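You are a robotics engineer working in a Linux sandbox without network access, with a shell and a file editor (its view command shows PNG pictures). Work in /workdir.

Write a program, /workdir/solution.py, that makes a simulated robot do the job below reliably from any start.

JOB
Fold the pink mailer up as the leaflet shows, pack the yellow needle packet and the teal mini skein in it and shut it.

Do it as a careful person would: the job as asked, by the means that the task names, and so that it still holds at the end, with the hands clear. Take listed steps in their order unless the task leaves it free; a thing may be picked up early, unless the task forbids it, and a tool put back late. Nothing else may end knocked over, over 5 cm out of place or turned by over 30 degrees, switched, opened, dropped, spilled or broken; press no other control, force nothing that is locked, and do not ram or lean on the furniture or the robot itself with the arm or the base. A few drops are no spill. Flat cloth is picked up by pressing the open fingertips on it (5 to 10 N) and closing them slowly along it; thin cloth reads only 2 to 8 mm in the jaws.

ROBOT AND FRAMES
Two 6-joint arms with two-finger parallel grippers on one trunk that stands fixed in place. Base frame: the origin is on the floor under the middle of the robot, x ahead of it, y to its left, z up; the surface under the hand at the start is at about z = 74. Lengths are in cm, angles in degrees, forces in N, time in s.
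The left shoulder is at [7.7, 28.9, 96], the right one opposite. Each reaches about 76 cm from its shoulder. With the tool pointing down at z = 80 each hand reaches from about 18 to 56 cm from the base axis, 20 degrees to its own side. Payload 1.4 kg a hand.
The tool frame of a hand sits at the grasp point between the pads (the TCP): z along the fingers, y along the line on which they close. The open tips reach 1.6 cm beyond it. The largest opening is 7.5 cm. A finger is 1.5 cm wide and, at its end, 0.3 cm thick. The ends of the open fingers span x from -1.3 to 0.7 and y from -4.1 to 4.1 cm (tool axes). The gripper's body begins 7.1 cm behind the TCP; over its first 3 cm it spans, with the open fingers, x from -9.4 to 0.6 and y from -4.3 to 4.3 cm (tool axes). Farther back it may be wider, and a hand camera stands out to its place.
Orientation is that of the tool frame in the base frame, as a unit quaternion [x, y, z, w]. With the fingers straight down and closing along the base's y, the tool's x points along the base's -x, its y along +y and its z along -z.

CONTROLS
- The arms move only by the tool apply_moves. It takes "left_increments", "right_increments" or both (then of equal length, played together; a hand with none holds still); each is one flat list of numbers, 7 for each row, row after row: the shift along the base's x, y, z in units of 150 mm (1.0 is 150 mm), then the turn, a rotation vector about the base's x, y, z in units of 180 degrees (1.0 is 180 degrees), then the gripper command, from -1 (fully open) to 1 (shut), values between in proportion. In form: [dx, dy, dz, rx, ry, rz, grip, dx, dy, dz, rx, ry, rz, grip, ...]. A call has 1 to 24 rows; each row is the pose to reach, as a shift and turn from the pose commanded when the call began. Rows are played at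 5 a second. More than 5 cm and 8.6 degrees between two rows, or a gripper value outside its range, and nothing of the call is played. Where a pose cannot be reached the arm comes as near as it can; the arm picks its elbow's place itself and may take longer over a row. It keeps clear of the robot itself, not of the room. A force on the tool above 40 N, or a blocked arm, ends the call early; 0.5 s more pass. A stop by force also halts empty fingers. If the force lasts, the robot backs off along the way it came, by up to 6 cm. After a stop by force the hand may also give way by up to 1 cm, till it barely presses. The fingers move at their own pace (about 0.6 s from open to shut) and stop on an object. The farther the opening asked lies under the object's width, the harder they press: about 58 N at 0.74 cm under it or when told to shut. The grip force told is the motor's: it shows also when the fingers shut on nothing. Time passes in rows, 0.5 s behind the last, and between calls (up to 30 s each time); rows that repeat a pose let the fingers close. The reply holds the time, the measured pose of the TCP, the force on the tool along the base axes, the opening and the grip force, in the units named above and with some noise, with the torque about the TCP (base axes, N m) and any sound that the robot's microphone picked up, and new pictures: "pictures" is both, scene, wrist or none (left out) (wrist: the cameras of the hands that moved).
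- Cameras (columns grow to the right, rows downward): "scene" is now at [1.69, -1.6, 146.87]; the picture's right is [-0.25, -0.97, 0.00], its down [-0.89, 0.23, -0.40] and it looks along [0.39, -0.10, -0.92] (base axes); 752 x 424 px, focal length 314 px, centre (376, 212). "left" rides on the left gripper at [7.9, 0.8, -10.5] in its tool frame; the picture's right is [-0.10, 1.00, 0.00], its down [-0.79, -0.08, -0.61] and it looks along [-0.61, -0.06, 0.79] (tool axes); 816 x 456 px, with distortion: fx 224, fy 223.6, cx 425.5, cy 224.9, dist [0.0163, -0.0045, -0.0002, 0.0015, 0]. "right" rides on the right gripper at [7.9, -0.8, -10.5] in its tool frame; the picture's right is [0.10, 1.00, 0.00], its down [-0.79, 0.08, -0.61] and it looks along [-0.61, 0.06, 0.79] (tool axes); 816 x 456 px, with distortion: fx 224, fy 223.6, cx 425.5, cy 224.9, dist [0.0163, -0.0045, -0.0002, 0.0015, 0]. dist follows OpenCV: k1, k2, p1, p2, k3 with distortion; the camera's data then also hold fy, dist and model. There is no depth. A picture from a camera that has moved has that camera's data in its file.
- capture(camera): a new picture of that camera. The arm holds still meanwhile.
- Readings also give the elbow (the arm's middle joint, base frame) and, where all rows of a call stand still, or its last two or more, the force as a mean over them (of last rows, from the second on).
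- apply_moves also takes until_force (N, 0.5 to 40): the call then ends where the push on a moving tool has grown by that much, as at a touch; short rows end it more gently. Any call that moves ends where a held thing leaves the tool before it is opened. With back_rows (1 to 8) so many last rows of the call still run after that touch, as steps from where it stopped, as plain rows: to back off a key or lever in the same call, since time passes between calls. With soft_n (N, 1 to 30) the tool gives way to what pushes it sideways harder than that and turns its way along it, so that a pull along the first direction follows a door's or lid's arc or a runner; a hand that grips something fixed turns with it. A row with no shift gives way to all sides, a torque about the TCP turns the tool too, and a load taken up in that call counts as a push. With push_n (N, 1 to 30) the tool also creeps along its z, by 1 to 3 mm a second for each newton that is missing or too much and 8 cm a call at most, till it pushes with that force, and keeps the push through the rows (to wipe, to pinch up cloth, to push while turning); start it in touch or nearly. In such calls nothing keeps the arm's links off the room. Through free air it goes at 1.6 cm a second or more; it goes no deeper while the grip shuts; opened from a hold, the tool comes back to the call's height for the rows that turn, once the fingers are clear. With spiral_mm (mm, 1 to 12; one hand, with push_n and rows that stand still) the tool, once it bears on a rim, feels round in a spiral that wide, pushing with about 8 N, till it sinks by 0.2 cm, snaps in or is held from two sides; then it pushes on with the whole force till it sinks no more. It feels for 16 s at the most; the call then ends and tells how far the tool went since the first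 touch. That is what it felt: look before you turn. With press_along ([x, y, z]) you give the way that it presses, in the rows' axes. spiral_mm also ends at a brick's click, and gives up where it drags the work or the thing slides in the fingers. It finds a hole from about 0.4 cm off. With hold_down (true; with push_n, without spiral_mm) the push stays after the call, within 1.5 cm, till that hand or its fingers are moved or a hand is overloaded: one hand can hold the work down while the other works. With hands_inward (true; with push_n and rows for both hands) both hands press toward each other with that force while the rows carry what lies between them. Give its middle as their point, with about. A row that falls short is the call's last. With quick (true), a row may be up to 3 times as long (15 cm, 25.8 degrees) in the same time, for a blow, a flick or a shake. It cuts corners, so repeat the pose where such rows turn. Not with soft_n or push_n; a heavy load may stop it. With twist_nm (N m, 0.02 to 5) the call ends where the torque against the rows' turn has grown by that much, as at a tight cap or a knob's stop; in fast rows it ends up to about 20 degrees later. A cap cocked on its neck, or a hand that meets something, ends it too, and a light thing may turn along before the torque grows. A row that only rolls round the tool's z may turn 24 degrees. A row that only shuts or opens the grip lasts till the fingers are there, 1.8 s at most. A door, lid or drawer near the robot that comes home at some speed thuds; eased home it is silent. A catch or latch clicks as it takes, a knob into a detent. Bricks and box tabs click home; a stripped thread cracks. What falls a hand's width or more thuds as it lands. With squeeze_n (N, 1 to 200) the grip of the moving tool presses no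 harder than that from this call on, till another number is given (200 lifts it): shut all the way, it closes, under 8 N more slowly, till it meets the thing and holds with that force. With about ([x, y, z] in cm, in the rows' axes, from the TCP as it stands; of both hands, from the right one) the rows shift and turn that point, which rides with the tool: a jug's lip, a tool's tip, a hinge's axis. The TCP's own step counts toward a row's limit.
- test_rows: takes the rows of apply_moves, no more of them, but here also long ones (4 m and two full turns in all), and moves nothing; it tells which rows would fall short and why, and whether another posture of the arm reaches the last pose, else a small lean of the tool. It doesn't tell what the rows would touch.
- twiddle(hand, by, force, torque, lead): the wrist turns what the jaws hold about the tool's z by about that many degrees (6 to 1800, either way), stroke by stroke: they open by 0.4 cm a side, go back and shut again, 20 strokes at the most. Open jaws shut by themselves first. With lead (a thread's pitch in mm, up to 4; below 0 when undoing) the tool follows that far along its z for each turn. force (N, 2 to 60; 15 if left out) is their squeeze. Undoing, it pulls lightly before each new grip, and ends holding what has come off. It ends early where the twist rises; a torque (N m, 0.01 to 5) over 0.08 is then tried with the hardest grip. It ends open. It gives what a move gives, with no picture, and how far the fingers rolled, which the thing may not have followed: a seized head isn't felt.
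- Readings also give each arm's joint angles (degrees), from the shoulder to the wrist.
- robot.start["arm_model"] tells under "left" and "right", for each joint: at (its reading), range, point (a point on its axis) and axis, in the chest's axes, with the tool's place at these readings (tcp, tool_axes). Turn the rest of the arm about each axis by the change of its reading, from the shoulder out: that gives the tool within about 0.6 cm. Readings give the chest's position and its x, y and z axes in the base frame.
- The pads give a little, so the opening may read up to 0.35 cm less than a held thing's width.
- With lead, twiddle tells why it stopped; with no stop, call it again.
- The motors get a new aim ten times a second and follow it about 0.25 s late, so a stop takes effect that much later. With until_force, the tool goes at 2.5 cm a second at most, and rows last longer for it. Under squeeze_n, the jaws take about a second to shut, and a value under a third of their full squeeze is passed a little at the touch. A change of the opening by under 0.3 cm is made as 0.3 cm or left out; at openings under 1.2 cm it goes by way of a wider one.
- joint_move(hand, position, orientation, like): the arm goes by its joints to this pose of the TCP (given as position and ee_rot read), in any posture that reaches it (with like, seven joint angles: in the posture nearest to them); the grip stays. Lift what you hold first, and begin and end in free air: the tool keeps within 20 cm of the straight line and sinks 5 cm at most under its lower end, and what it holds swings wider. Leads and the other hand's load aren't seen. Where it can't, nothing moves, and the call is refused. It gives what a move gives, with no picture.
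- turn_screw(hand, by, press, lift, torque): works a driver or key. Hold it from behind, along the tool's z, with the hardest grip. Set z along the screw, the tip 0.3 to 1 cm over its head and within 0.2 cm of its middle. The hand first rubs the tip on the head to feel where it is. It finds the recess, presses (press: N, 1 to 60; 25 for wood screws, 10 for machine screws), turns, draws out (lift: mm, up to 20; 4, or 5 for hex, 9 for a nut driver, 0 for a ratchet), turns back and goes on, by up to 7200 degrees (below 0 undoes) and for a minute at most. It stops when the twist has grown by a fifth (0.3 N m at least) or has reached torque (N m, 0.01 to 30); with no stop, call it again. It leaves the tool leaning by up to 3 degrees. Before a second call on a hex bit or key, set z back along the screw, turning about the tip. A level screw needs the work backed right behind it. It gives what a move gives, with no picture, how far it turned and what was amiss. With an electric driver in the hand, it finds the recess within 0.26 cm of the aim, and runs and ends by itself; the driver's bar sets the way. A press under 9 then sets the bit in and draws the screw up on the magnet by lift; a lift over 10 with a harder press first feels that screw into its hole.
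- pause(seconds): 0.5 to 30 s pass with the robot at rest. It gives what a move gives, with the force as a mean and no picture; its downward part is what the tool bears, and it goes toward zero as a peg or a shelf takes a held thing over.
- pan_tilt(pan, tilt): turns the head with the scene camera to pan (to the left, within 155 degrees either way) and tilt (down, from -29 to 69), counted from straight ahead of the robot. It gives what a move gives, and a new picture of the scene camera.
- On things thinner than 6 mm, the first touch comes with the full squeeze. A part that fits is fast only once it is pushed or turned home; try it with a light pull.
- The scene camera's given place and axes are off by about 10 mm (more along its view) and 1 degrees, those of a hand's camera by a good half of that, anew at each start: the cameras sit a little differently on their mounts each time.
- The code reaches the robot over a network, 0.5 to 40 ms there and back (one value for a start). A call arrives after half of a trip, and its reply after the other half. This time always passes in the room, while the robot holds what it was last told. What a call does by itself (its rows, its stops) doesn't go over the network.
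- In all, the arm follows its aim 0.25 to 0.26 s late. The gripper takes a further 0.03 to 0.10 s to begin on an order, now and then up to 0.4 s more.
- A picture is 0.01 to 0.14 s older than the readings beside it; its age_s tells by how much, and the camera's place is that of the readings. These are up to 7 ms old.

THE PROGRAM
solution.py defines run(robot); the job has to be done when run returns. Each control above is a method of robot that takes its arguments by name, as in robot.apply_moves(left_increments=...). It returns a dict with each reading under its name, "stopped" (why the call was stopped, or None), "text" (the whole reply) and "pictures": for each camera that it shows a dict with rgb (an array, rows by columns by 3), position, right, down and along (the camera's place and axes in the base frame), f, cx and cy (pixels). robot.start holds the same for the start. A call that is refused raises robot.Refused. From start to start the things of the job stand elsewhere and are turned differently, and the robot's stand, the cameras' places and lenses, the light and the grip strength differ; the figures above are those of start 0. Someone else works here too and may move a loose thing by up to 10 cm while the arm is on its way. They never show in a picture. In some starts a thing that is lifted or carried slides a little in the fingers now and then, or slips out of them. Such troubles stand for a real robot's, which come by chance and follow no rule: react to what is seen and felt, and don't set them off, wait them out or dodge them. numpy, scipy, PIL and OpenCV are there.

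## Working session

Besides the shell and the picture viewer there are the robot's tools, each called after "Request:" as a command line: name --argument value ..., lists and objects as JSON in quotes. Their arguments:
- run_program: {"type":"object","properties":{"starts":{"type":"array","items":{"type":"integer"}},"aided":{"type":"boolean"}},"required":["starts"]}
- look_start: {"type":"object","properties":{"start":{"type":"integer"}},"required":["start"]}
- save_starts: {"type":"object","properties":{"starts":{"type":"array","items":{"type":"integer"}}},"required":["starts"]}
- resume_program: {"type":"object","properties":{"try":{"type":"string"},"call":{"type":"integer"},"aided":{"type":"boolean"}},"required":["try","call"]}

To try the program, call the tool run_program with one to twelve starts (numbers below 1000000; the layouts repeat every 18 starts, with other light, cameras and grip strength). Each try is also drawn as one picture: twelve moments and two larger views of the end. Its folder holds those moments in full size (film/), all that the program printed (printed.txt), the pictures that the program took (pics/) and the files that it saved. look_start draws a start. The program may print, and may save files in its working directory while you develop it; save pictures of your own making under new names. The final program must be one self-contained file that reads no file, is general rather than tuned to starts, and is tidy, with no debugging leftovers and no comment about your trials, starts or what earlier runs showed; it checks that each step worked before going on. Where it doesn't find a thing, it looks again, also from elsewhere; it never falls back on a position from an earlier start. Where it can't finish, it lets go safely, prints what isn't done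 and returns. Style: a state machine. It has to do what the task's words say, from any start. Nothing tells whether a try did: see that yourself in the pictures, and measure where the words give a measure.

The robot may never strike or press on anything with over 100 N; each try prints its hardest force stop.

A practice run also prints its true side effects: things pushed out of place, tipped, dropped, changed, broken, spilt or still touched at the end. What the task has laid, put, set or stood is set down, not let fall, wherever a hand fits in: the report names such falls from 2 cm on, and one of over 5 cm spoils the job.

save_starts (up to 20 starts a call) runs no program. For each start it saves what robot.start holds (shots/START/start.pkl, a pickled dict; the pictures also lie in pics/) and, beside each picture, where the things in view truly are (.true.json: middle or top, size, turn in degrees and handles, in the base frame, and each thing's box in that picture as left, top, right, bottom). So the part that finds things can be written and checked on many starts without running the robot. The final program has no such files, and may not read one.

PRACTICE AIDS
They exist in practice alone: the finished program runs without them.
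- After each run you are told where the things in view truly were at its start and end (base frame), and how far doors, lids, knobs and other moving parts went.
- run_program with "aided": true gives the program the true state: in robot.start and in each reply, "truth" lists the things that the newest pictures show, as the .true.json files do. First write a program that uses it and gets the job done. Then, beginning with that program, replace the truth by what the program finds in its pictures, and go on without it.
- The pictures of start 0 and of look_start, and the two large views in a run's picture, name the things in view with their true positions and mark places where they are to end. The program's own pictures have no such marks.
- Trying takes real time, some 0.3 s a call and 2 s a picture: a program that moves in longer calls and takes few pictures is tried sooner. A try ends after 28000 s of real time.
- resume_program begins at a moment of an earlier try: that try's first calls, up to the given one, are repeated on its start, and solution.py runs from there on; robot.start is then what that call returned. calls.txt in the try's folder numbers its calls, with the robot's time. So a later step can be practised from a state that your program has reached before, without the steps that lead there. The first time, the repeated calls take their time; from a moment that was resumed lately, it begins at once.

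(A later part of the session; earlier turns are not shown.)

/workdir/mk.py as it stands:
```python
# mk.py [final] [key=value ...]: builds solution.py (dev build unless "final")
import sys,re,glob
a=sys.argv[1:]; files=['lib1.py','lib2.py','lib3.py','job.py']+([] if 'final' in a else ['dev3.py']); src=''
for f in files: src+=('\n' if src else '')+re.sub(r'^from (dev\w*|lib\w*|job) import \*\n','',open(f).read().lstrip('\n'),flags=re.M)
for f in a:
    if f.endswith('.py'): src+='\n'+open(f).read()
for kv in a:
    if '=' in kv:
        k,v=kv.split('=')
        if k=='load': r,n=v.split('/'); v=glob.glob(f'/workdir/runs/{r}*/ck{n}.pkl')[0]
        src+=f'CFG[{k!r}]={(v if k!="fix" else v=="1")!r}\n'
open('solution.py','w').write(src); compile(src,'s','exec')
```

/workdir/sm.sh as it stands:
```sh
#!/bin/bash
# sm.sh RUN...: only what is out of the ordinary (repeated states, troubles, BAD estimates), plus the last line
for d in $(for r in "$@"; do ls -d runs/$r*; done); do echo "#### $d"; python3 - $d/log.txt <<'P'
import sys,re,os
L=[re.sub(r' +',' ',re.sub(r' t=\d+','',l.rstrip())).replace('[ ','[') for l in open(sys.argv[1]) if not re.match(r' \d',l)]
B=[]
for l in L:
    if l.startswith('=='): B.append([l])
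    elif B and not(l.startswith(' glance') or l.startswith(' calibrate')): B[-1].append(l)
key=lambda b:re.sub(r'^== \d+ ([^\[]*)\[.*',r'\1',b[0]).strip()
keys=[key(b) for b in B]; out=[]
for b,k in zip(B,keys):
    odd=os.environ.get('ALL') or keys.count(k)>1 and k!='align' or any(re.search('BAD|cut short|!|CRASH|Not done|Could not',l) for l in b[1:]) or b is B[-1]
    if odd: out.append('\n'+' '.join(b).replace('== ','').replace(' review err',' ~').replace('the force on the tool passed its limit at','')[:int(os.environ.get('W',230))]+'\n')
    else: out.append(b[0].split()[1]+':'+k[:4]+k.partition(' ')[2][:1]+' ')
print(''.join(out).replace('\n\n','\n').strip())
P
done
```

```bash
cd /workdir && ./sm.sh 073
```

```text
#### runs/073_start10
0:expl 9:cali 55:sears 
66 park skein [44.5 8.6 -55. ]  park skein was cut short: the skein is no longer where it was  ~[-0.1 0.2 0.8]
77 park skein [44.5 8.6 -55. ]   ~[-0.1 0.1 0.7]
93:parkp 109:alig 122:alig 
135 lift_back [33.3 0.1 -89. ]   BAD ~[-0. -0. 0.6] RW=26/16
161 set_back [33.6 0. -88. ] back=49 flap=-3 RW=16  BAD glance err[-0.1 -0.1 0.6] back=46/49 lid=4/1 RW=26/16  ~[0. 0.1 0.1] RW=19/16
178:rais 208:foldr 230:foldl 252:squa 
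264 roll_side right [45.2 0.2 -89. ] front=85 back=92 flap=-1 RFE=86 RBE=84 RW=16 LFE=85 LBE=84 roll_side right was cut short: stopped in row 1 (right hand):  40 N (the readings are from  ~[0. 0.1 0.9] RT=-3/-0 RI=4/0
280 roll_side right [45.3 1.1 -89. ] front=84 back=82 flap=-1 RFE=86 RBE=84 RW=16 LFE=84 LBE=84 roll_side right was cut short: stopped in row 2 (right hand):  40 N (the readings are from  ~[0. 0.1 0.9] RT=-4/-0 RI=4/0
296 roll_side right [45.5 1.8 -89. ] front=84 back=79 flap=-1 RFE=86 RBE=84 RW=16 LFE=84 LBE=84  ~[-0. 0.1 0.4]
346:rolll 393:bend 417:bendr 440:bendl 463:packs 481:packp 500:shut 
end 515 [35.7 0.2 -92. ] base=0 front=89 back=91 lid=91 flap=88 RFE=90 RBE=90 RO=90 RT=89 RI=90 RW=89 LFE=90 LBE=90 LO=90 LT=91 LI=89 LW=92 cpu=24
#### runs/073_start4
0:expl 9:cali 55:parks 71:parkp 87:alig 
100 lift_back [30.5 1.1 -89. ]  lift_back was cut short: stopped in row 19 (left hand):  42 N (the readings are from  ~[-0. -0.3 0.4]
124 lift_back [30.9 0.7 -88. ] RW=13 lift_back was cut short: stopped in row 4 (left hand):  40 N (the readings are from Could not withdraw: stopped in row 3 (left hand):  40 N (the readings are from  ~[0. -0.4 0.5]
141 lift_back [31.3 0.4 -88. ] lid=2 RW=17  BAD ~[0. -0.4 -0.1] RW=37/50
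167 set_back [31.9 0.1 -85. ] back=39 RW=50  BAD glance err[-0.1 -0.3 -0. ] RW=37/50  BAD ~[0. -0.3 0.8] RW=39/50
184 raise_front [44.4 0.5 -89. ] front=1 back=85 RFE=1 RT=1 RW=50  BAD glance err[-0.1 -0.2 0.7] RW=39/50 raise_front was cut short: stopped in row 3 (right hand):  40 N (the readings are from  BAD ~[0.1 -0.3 0.9] RW=43/49
201 raise_front [45. 0.6 -89. ] back=80 RFE=1 RW=49  ~[0. -0.3 -0.2] RW=45/49
231:foldr 253:foldl 
275 square_up [45.3 0.4 -88. ] front=74 back=73 RFE=86 RBE=85 RW=49 LFE=85 LBE=85  BAD ~[0.1 -0.3 0.3] RW=47/39
287 roll_side right [45.4 0.4 -87. ] front=83 back=92 lid=-1 RFE=86 RBE=85 RW=39 LFE=85 LBE=85  BAD glance err[0.1 -0.4 0.4] RW=47/39 roll_side right was cut short: stopped in row 2 (right hand):  40 N (the readings are from  BAD 
303 roll_side right [45.7 1.2 -87. ] front=82 back=82 lid=-1 RFE=86 RBE=85 RW=39 LFE=85 LBE=85  BAD glance err[0.1 -0.3 0.7] RT=4/-0 RW=46/39 roll_side right was cut short: stopped in row 2 (right hand):  40 N (the readings are fr
319 roll_side right [45.8 1.9 -87. ] front=82 back=80 lid=-1 RFE=86 RBE=85 RW=39 LFE=85 LBE=84  BAD glance err[0.1 -0.3 0.8] RT=-3/-0 RI=4/0 RW=45/39 roll_side right was cut short: stopped in row 3 (left hand):  40 N (the readings
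end 353 [46.4 2. -84. ] base=0 front=66 back=63 lid=0 flap=-0 RFE=87 RBE=86 RO=60 RT=28 RI=23 RW=54 LFE=85 LBE=84 LO=0 LT=-0 LI=-0 LW=0 cpu=19
#### runs/073_start5
0:expl 9:cali 55:parks 71:parkp 87:alig 100:lift 126:set_ 143:rais 173:foldr 195:foldl 217:squa 
229 roll_side right [45.1 -0.6 -88. ] front=85 back=92 flap=-1 RFE=86 RBE=85 RW=16 LFE=85 LBE=84 roll_side right was cut short: stopped in row 2 (right hand):  40 N (the readings are from  ~[-0.1 0.2 0.1] RT=-6/-0 RI=3/0
245 roll_side right [45.2 0.2 -88. ] front=84 back=82 flap=-1 RFE=86 RBE=84 RW=16 LFE=84 LBE=84 roll_side right was cut short: stopped in row 2 (right hand):  40 N (the readings are from  ~[-0.1 0.3 0.1] RT=-5/-0 RI=4/0
261 roll_side right [45.3 0.8 -88. ] front=84 back=79 flap=-1 RFE=86 RBE=84 RW=16 LFE=84 LBE=84 roll_side right was cut short: stopped in row 2 (right hand):  40 N (the readings are from  ~[-0.1 0.3 0.1] RT=-4/-0 RI=3/0
end 277 [45.5 1.6 -88. ] base=0 front=84 back=78 lid=-1 flap=-1 RFE=86 RBE=84 RO=0 RT=-0 RI=0 RW=16 LFE=84 LBE=84 LO=0 LT=0 LI=0 LW=0 cpu=15
#### runs/073_start7
0:expl 9:cali 55:parks 71:parkp 87:alig 100:alig 113:alig 126:lift 152:set_ 169:rais 199:foldr 221:foldl 243:squa 
255 roll_side right [44.8 0.1 -87. ] front=84 back=91 flap=-1 RFE=85 RBE=85 RW=16 LFE=83 LBE=85 roll_side right was cut short: stopped in row 1 (right hand):  40 N (the readings are from  ~[0.3 -0.3 0.3] RT=-6/-0 RI=5/0
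271 roll_side right [44.9 0.9 -87. ] front=84 back=82 flap=-1 RFE=85 RBE=85 RW=16 LFE=83 LBE=85  ~[0.3 -0.3 0.5]
323:rolll 371:bend 395:bendr 418:bendl 441:packs 459:packp 478:shut 
end 495 [35.7 0.3 -92. ] base=0 front=89 back=91 lid=91 flap=88 RFE=90 RBE=90 RO=90 RT=89 RI=91 RW=89 LFE=90 LBE=90 LO=90 LT=91 LI=89 LW=92 cpu=22
#### runs/073_start8
0:expl 9:cali 55:parks 71:searp 82:parkp 98:alig 111:alig 124:lift 150:set_ 167:rais 
197 fold_ears right [45.7 0.7 -88. ] front=83 back=77 flap=-1 RBE=1 RW=16 LBE=-1 fold_ears right was cut short: the right arm cannot reach [55. -19. 79.]  ~[0.1 -0.9 -0.4]
209 fold_ears right [45.7 0.6 -88. ] front=83 back=77 flap=-1 RBE=1 RW=16 LBE=-1 fold_ears right was cut short: the right arm cannot reach [55. -19. 79.]  ~[0. -1. -0.4]
221 fold_ears right [45.8 0.6 -88. ] front=83 back=77 flap=-1 RBE=1 RW=16 LBE=-1 fold_ears right was cut short: the right arm cannot reach [55. -19. 79.]  ~[0.1 -0.9 -0.4]
end 233 [45.8 0.5 -88. ] base=0 front=83 back=77 lid=0 flap=-1 RFE=-1 RBE=1 RO=0 RT=1 RI=0 RW=16 LFE=-1 LBE=-1 LO=0 LT=0 LI=0 LW=0 cpu=13
#### runs/073_start9
0:expl 9:cali 
55 park skein [40.9 14.4 -106. ]  park skein was cut short: the skein is no longer where it was  ~[0.2 0.2 -0. ] skein[-1.8 0.7 -53. ]
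66 park skein [40.9 14.4 -106. ]  park skein was cut short: the skein is no longer where it was  ~[0.2 0.2 -0. ] skein[-1.9 1.5 -82. ]
77:parkp 93:alig 106:alig 119:alig 
132 lift_back [32.7 0. -92. ]   BAD ~[0.3 0.1 0.4] RW=25/16 skein[-1.9 1.5 -82. ]
158 set_back [32.9 -0.3 -92. ] back=49 flap=-5 RW=16  BAD glance err[0.2 -0. 0.4] lid=4/1 RW=25/16  ~[0.3 0.1 -0.1] RW=21/16
175:rais 205:foldr 227:foldl 249:squa 
261 roll_side right [46.6 0.2 -83. ] front=80 back=92 flap=-1 RFE=84 RBE=84 RW=16 LFE=69 LBE=84 roll_side right was cut short: stopped in row 2 (right hand):  40 N (the readings are from  ~[0.3 0. -0.3] RFE=87/84 LFE=84/69
277 roll_side right [46.6 1. -82. ] front=80 back=82 flap=-1 RFE=84 RBE=83 RW=16 LFE=69 LBE=84  BAD glance err[0.1 0.1 0. ] front=62/80 RT=1/-1 LFE=84/69  ~[0.3 -0.1 0.1] LFE=83/69
338 shift 44.5 [47.3 0.9 -80. ] front=88 back=87 lid=-2 RW=16 LFE=69 LBE=84  BAD glance err[0.3 -0.1 0.2] front=80/88 LFE=83/69  ~[-0.4 -0.1 -2.8] LFE=83/69
353 roll_side left [44.8 0.6 -87. ] front=91 back=88 lid=-1 RW=16 LFE=69 LBE=84  BAD glance err[-0.3 -0.1 -2.9] front=81/91 LFE=83/69  BAD glance err[-0.5 -0.3 -2.5] front=81/91 LFE=82/75 roll_side left was cut short: the mailer i
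382 roll_side left [43.8 0.7 -89. ] front=90 back=88 RW=16 LFE=75 LBE=84 LT=-1 LI=13  BAD glance err[0.3 -0.2 -0. ] front=81/90 LFE=82/75 LT=6/-1 LI=4/13  BAD glance err[0.1 -0.3 0.1] front=81/90 LFE=82/78 LI=4/26 roll_side left w
411 roll_side left [43.5 1.1 -89. ] front=90 back=89 RW=16 LFE=78 LBE=84 LI=26  BAD glance err[0.2 -0.2 -0.2] front=81/90 LFE=81/78 LT=16/-0 LI=4/26 roll_side left was cut short: stopped in row 4 (left hand):  40 N (the readings a
end 427 [43.6 1.6 -90. ] base=0 front=90 back=89 lid=-0 flap=-1 RFE=90 RBE=90 RO=90 RT=89 RI=90 RW=16 LFE=78 LBE=84 LO=-0 LT=0 LI=27 LW=0 cpu=19
```

```bash
cd /workdir && ls && wc -l lib1.py lib2.py lib3.py job.py dev3.py mk.py && cat lib1.py
```

```text
V.pkl
__pycache__
c.sh
cap.py
crop.py
d.sh
dev.py
dev2.py
dev3.py
dry.py
exp
film.pkl
fit1.pkl
geo.py
hand.py
job.py
lg.sh
lib1.py
lib2.py
lib3.py
mk.py
mont.py
old
opt.py
pics
pp.py
pr.sh
runs
shots
show.py
sm.sh
solution.py
start0
t1.py
t2.py
t3.py
t4.py
t5.py
t6.py
t_item.py
tab.py
top.py
v
x.sh
  196 lib1.py
  431 lib2.py
  188 lib3.py
  736 job.py
   90 dev3.py
   12 mk.py
 1653 total
import copy
import itertools
import re

import cv2
import numpy as np
from scipy.spatial.transform import Rotation as Rot

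# ---------------------------------------------------------------- geometry

TABLE = 74.0
SIGN = {'left': 1, 'right': -1}
OTHER = {'left': 'right', 'right': 'left'}
DOWN = np.diag([-1., 1., -1.])
JOINT_LOW = np.array([-148., -88., 2., -88., 2., -118.])
JOINT_HIGH = np.array([173., 118., 175., 88., 178., 118.])


def turn(axis, degrees):
    """Rotation matrix about x (0), y (1) or z (2)."""
    c, s = np.cos(np.radians(degrees)), np.sin(np.radians(degrees))
    return np.array([[[1, 0, 0], [0, c, -s], [0, s, c]],
                     [[c, 0, s], [0, 1, 0], [-s, 0, c]],
                     [[c, -s, 0], [s, c, 0], [0, 0, 1]]][axis], float)


def spin(vector):
    """Rotation matrix of a rotation vector in degrees."""
    return cv2.Rodrigues(np.radians(np.asarray(vector, float)))[0]


def between(first, second):
    """Rotation vector, in degrees, that takes one orientation to another."""
    return np.degrees(Rot.from_matrix(second @ first.T).as_rotvec())


def unit(vector):
    vector = np.asarray(vector, float)
    return vector / (np.linalg.norm(vector, axis=-1, keepdims=True) + 1e-12)


def wrap(degrees):
    return (degrees + 180.) % 360. - 180.


def chain(side, q):
    """TCP position and orientation, and each joint's point and axis."""
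    s = SIGN[side]
    links = [(2, 0, 0), (0, 0, 26.4), (24.5, 0, 6), (0, 0, -7.4), (0, 0, 0), (-4.4, 0, -16.63)]
    joints = [(2, -s, 0), (1, 1, 0), (1, 1, 90), (1, 1, 90), (0, s, 90), (2, s, 0)]
    p, R, points, axes = np.array([6., 30. * s, 96.]), np.eye(3), [], []
    for angle, link, (axis, sense, zero) in zip(q, links, joints):
        points.append(p)
        axes.append(sense * R[:, axis])
        R = R @ turn(axis, sense * (angle - zero))
        p = p + R @ link
    return p, R @ DOWN, np.array(points), np.array(axes)


def forward(side, q):
    return chain(side, q)[:2]


def inverse(side, p, R):
    """Joint angles for a TCP pose, elbow up; None if it is too far away."""
    s = SIGN[side]
    wrist = p - 4.4 * R[:, 0] - 16.63 * R[:, 2] - [6, 30 * s, 96]
    azimuth = np.degrees(np.arctan2(wrist[1], wrist[0]))
    local = turn(2, -azimuth) @ R
    z = local[:, 2]
    sway = np.degrees(np.arcsin(np.clip(z[1], -1, 1)))
    pitch = np.arctan2(z[0], z[2]) % (2 * np.pi)
    out = np.hypot(wrist[0], wrist[1]) - 2 - 7.4 * np.sin(pitch)
    up = wrist[2] - 7.4 * np.cos(pitch)
    upper, fore = 26.4, np.hypot(24.5, 6)
    cosine = (out ** 2 + up ** 2 - upper ** 2 - fore ** 2) / (2 * upper * fore)
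    if abs(cosine) > 1:
        return None
    bend = np.arccos(cosine)
    shoulder = np.degrees(np.arctan2(out, up) - np.arctan2(fore * np.sin(bend), upper + fore * cosine))
    elbow = np.degrees(bend + np.arctan2(6, 24.5))
    rest = (turn(1, np.degrees(pitch) - 180) @ turn(0, sway)).T @ local @ DOWN
    roll = np.degrees(np.arctan2(rest[1, 0], rest[0, 0]))
    return np.array([-s * azimuth, shoulder, elbow, np.degrees(pitch) - shoulder - elbow, 90 + s * sway, s * roll])


def joint_margin(q):
    return -99. if q is None else float(np.min(np.r_[q - JOINT_LOW, JOINT_HIGH - q]))


# ---------------------------------------------------------------- the mailer
# Mailer frame: u to the right, v toward the lid, z up from the table, origin under the middle of the base.

CARD = 0.29


def mirrored(outline):
    return [(-u, v) for u, v in outline[::-1]]


def cut_blank():
    """Panels as name: (parent, point on the crease, direction away from the crease, outline)."""
    panels = {}
    for name, parent, crease, away, half in (
            ('base', None, 0, 1, [(9.33, -5.9), (9.33, 5.9)]),
            ('front', 'base', -5.9, -1, [(.45, -11.15), (.95, -11.6), (1.1, -12.16), (9, -12.16), (9, -5.9)]),
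            ('back', 'base', 5.9, 1, [(9, 5.9), (9, 12.21)]),
            ('lid', 'back', 12.21, 1, [(8.2, 12.21), (8.2, 23.64)]),
            ('flap', 'lid', 23.64, 1, [(7.9, 23.64), (7.65, 27.8), (7.1, 28.85), (6.1, 29.3)])):
        panels[name] = (parent, (0, crease), (0, away), half + mirrored(half))
    ear = [(9, 6.2), (14.15, 6.2), (14.55, 6.6), (14.55, 10.4), (12, 11.8), (9, 11.95)]
    wing = [(8.2, 12.4), (10, 13), (11.5, 14.05), (12.7, 15.5), (13.68, 17.35), (13.68, 20.9), (8.2, 23.05)]
    for side, s in (('right', 1), ('left', -1)):
        for name, parent, crease, outline in (
                ('front ear', 'front', 9, [(u, -v) for u, v in ear[::-1]]),
                ('back ear', 'back', 9, ear),
                ('outer', 'base', 9.33, [(9.33, -6), (15.63, -6), (15.63, 6), (9.33, 6)]),
                ('top', side + ' outer', 15.63, [(15.63, -5.6), (16.33, -5.6), (16.33, 5.6), (15.63, 5.6)]),
                ('inner', side + ' top', 16.33, [(16.33, -5.6), (22.4, -5.3), (22.4, 5.3), (16.33, 5.6)]),
                ('wing', 'lid', 8.2, wing)):
            panels[side + ' ' + name] = (parent, (s * crease, 0), (s, 0), outline if s > 0 else mirrored(outline))
    return panels


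PANELS = cut_blank()
PANEL = {name: i for i, name in enumerate(PANELS)}
OUTLINES = [np.c_[outline, np.zeros(len(outline))] for _, _, _, outline in PANELS.values()]


def fold(angles):
    """Each panel's rotation and shift from the flat blank's coordinates to the mailer frame."""
    turns, shifts = [np.eye(3)], [np.array([0, 0, CARD / 2])]
    for angle, (parent, crease, (x, y), _) in zip(np.radians(angles[1:]), list(PANELS.values())[1:]):
        c, s = np.cos(angle), np.sin(angle)
        R = np.array([[c * x * x + y * y, 0, -s * x], [0, c * y * y + x * x, -s * y], [s * x, s * y, c]])
        point, k = np.array([*crease, 0.]), PANEL[parent]
        turns.append(turns[k] @ R)
        shifts.append(shifts[k] + turns[k] @ (point - R @ point))
    return np.array(turns), np.array(shifts)


def panel_corners(angles):
    """Each panel's outline in the mailer frame."""
    return [outline @ R.T + shift for outline, R, shift in zip(OUTLINES, *fold(angles))]


def sample_outlines(spacing=0.6):
    rows = []
    for i, (_, _, _, outline) in enumerate(PANELS.values()):
        corners = np.array(outline, float)
        for a, b in zip(corners, np.roll(corners, -1, 0)):
            count, along = max(1, int(np.linalg.norm(b - a) / spacing)), unit(b - a)
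            rows += [(i, *(a + (b - a) * (j + .5) / count), 0, along[1], -along[0], 0) for j in range(count)]
    rows = np.array(rows)
    return rows[:, 0].astype(int), rows[:, 1:4], rows[:, 4:7]


def raster_panels():
    masks = np.zeros((len(PANELS), 500, 500), np.uint8)
    for mask, (_, _, _, outline) in zip(masks, PANELS.values()):
        cv2.fillPoly(mask, [np.round((np.array(outline) + [25, 15]) * 160).astype(np.int32)], 1, shift=4)
    return masks > 0


def find_cut_edges():
    """Which outline points lie on a cut edge rather than on a crease."""
    joined = np.zeros((len(PANELS), len(PANELS)), bool)
    for i, (parent, *_) in enumerate(list(PANELS.values())[1:], 1):
        joined[i, PANEL[parent]] = joined[PANEL[parent], i] = True
    u, v = np.round(((RIM_POINT + .2 * RIM_NORMAL)[:, :2] + [25, 15]) * 10).astype(int).T
    return ~np.any(PANEL_MASKS[:, v, u] & joined[:, RIM_PANEL], 0)


RIM_PANEL, RIM_POINT, RIM_NORMAL = sample_outlines()
PANEL_MASKS = raster_panels()
RIM_CUT = find_cut_edges()


def cast(eye, points, turns, shifts):
    """Where the ray from the eye through each point meets each panel (1: at the point, inf: nowhere)."""
    start = np.einsum('pij,pi->pj', turns, eye - shifts)
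    ray = (points - eye) @ turns
    t = -start[:, None, 2] / np.where(abs(ray[..., 2]) < 1e-9, 1e-9, ray[..., 2])
    cell = np.clip(np.round((start[:, None, :2] + t[..., None] * ray[..., :2] + [25, 15]) * 10), 0, 499).astype(int)
    inside = PANEL_MASKS[np.arange(len(turns))[:, None], cell[..., 1], cell[..., 0]]
    return np.where(inside & (t > 0), t, np.inf)


def rim_points(eye, angles, which=slice(None)):
    """Outline points on the faces toward the eye and in mid-card, their outward normals, the faces' normals."""
    turns, shifts = fold(angles)
    R = turns[RIM_PANEL[which]]
    middle = np.einsum('nij,nj->ni', R, RIM_POINT[which]) + shifts[RIM_PANEL[which]]
    face = R[:, :, 2] * np.sign(np.sum((eye - middle) * R[:, :, 2], 1))[:, None]
    return middle + face * CARD / 2, middle, np.einsum('nij,nj->ni', R, RIM_NORMAL[which]), face
```

```bash
cd /workdir && cat lib3.py
```

```text
from lib2 import *

# ---------------------------------------------------------------- moving

TIP = np.array([0.1, 0., 1.6])
FRICTION = np.array([.06, .3, .3, .65, .55, .8])
STIFFNESS = np.array([240., 380., 380., 15., 15., 13.])


class Trouble(Exception):
    """A step of the job cannot be done as planned."""


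def attitude(yaw=0., inward=0., ahead=0.):
    """The right hand's orientation in the mailer frame: turned about itself (0: camera to the front,
    90: camera outward), then with the tips leaning inward, then with the tips leaning toward the lid."""
    return turn(0, ahead) @ turn(1, inward) @ turn(2, 90 + yaw) @ DOWN


def fingertip(finger, width):
    """The end of the right hand's inner (1) or outer (-1) finger, in the tool frame."""
    return TIP + [0, finger * (width / 2 + .15), 0]


class Pose:
    """A true pose of the TCP in the base frame, the opening, and the force that a point of the hand shall exert."""

    def __init__(self, p, R, width=None, force=None, tip=TIP):
        self.p, self.R, self.width, self.tip = np.array(p, float), R, width, tip
        self.force = np.zeros(3) if force is None else np.array(force, float)

    def toward(self, other, part):
        return Pose(self.p + part * (other.p - self.p), spin(part * between(self.R, other.R)) @ self.R,
                    self.width + part * (other.width - self.width), self.force + part * (other.force - self.force),
                    self.tip + part * (other.tip - self.tip))

    def moved(self, shift=(0, 0, 0), width=None, force=None):
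        return Pose(self.p + shift, self.R, width, force, self.tip)


class Arm:
    """What one arm was last told, and how its joints' friction is being made up for."""

    def __init__(self, side, reading):
        self.sent = read_pose(reading, side)
        self.joints = inverse(side, *self.sent)
        self.lead, self.in_step = np.zeros(6), True
        self.aim = Pose(*self.sent, reading[side + '_grip_width'])


class Rig:
    """The robot, driven in true poses: readings and commands pass through the belief's calibration."""

    def __init__(self, robot):
        self.robot, self.reading, self.belief = robot, robot.start, Belief()
        self.arms, self.gains, self.swaying = {side: Arm(side, robot.start) for side in SIGN}, {}, False

    def call(self, control, **arguments):
        try:
            reply = getattr(self.robot, control)(**arguments)
        except self.robot.Refused as refusal:
            raise Trouble(str(refusal)) from refusal
        if 'left_position' in reply:
            self.reading = reply
        self.swaying = control in ('apply_moves', 'joint_move')
        return reply

    def view(self, camera):
        if self.swaying:
            self.wait(.5)
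        picture = self.call('capture', camera=camera)['pictures'][camera]
        if camera not in self.gains:
            self.gains[camera] = white_balance(picture['rgb'])
        return View(camera, picture, self.reading, self.gains[camera])

    def wait(self, seconds):
        self.call('pause', seconds=seconds)

    def joints_read(self, side):
        q = inverse(side, *read_pose(self.reading, side))
        return np.delete(self.reading[side + '_joint angles'], 2) if q is None else q

    def joints_for(self, side, pose):
        q = inverse(side, pose.p - self.belief.x[Belief.SHIFT[side]], pose.R)
        return None if q is None else q - self.belief.x[Belief.OFFSETS[side]]

    def pose_at(self, side, q):
        p, R = forward(side, q + self.belief.x[Belief.OFFSETS[side]])
        return Pose(p + self.belief.x[Belief.SHIFT[side]], R)

    def pose(self, side):
        return self.pose_at(side, self.joints_read(side))

    def on(self, side, point, R, width=None, force=(0, 0, 0), tip=TIP):
        """The pose that puts a hand's tip on a point of the mailer frame; for the left hand all is mirrored."""
        origin, frame = self.belief.frame()
        frame, mirror = frame * [-SIGN[side], 1, 1], np.array([1, -SIGN[side], 1])
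        return Pose(origin + frame @ (point - R @ tip), frame @ R * mirror, width, frame @ force, tip * mirror)

    def command(self, side, pose):
        """The pose to send so that the arm gets to this true pose in spite of friction, and exerts its force."""
        arm, q = self.arms[side], self.joints_for(side, pose)
        if q is None:
            raise Trouble(f'the {side} arm cannot reach {np.round(pose.p)}')
        if pose.force[2] > -8:
            arm.lead = np.clip(arm.lead + 8 * (q - arm.joints), -FRICTION, FRICTION)
        arm.joints, arm.aim = q, pose
        p, R, points, axes = chain(side, q)
        torque = np.cross(axes, p + R @ pose.tip - points) @ pose.force / 100
        q = q + arm.lead + np.degrees(torque / STIFFNESS)
        return forward(side, np.clip(q, JOINT_LOW + .5, JOINT_HIGH - .5))

    def move(self, step=3., squeeze=None, carrying=False, **paths):
        """Plays the hands' lists of poses together, at so many cm a row."""
        paths = {side: path if isinstance(path, list) else [path] for side, path in paths.items()}
        rows = []
        for k in range(max(map(len, paths.values()))):
            legs, count = {}, 1
            for side, path in paths.items():
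                start, goal = self.arms[side].aim, path[min(k, len(path) - 1)]
                goal = Pose(goal.p, goal.R, start.width if goal.width is None else goal.width, goal.force, goal.tip)
                legs[side] = start, goal
                count = max(count, np.linalg.norm(goal.p - start.p) / step, abs(goal.width - start.width) / (2 * step),
                            np.linalg.norm(goal.force - start.force) / min(3., 6. * step),
                            np.linalg.norm(between(start.R, goal.R)) / min(7., 6. * step))
            count = int(np.ceil(count - 1e-6))
            for j in range(1, count + 1):
                poses = {side: start.toward(goal, j / count) for side, (start, goal) in legs.items()}
                rows.append({side: Pose(*self.command(side, pose), pose.width) for side, pose in poses.items()})
        self.play(rows, squeeze, carrying)

    def short_rows(self, rows, gently):
        """The rows, with more between them where a step would be too long."""
        last, short = {side: Pose(*self.arms[side].sent, row.width) for side, row in rows[0].items()}, []
        for row in rows:
            shift, angle = (.25, 1.2) if gently and not short else (4.8, 8.4)
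            count = int(max(max(np.linalg.norm(row[s].p - last[s].p) / shift,
                                np.linalg.norm(between(last[s].R, row[s].R)) / angle) for s in row)) + 1
            short += [{s: last[s].toward(row[s], j / count) for s in row} for j in range(1, count + 1)]
            last = row
        return short

    def play(self, rows, squeeze, carrying):
        """Sends the rows. Card that slides out from between the fingers ends a call, but not the move."""
        stops, stopped = 0, None
        while rows:
            rows, arguments = self.short_rows(rows, bool(stopped)), {'squeeze_n': squeeze} if squeeze else {}
            batch, rows = rows[:24], rows[24:]
            for side in batch[0]:
                p, R = self.arms[side].sent
                arguments[side + '_increments'] = [
                    float(value) for row in batch for value in
                    (*(row[side].p - p) / 15, *between(R, row[side].R) / 180, np.clip(1 - row[side].width / 3.75, -1, 1))]
            reply = self.call('apply_moves', **arguments)
            stopped = reply['stopped'] or ''.join(re.findall('.*out of reach.*', reply['text']))
            for side, row in batch[-1].items():
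                self.arms[side].sent = row.p, row.R
            if stopped:
                for arm in self.arms.values():
                    arm.in_step = False
                stops, slid, number = stops + 1, 'left the tool' in stopped, re.search(r'row (\d+)', stopped)
                if carrying or not slid or stops > 8:
                    for side in SIGN:
                        self.forget_command(side)
                    raise Trouble(stopped)
                holding = {side: Pose(*arm.sent, arm.aim.width) for side, arm in self.arms.items()}
                rows = [{**holding, **row} for row in batch[int(number[1]) - 1 if number else 0:] + rows]
                for side, arm in self.arms.items():
                    arm.sent = read_pose(self.reading, side)

    def forget_command(self, side):
        """Takes up the arm where it stands, after a move that ended early."""
        arm, width = self.arms[side], self.arms[side].aim.width
        arm.sent, arm.joints, arm.aim = read_pose(self.reading, side), self.joints_read(side), self.pose(side)
        arm.lead, arm.aim.width = np.zeros(6), width

    def get_in_step(self, side):
        """After a stop the robot's own command is not known exactly: tells it anew, in free air."""
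        arm = self.arms[side]
        if not arm.in_step:
            p, R = arm.sent
            self.call('joint_move', hand=side, position=p.tolist(), orientation=Rot.from_matrix(R).as_quat().tolist(),
                      like=list(self.reading[side + '_joint angles']))
            arm.in_step = True

    def miss(self, side):
        now, aim = self.pose(side), self.arms[side].aim
        return now.p + now.R @ TIP - aim.p - aim.R @ TIP
```

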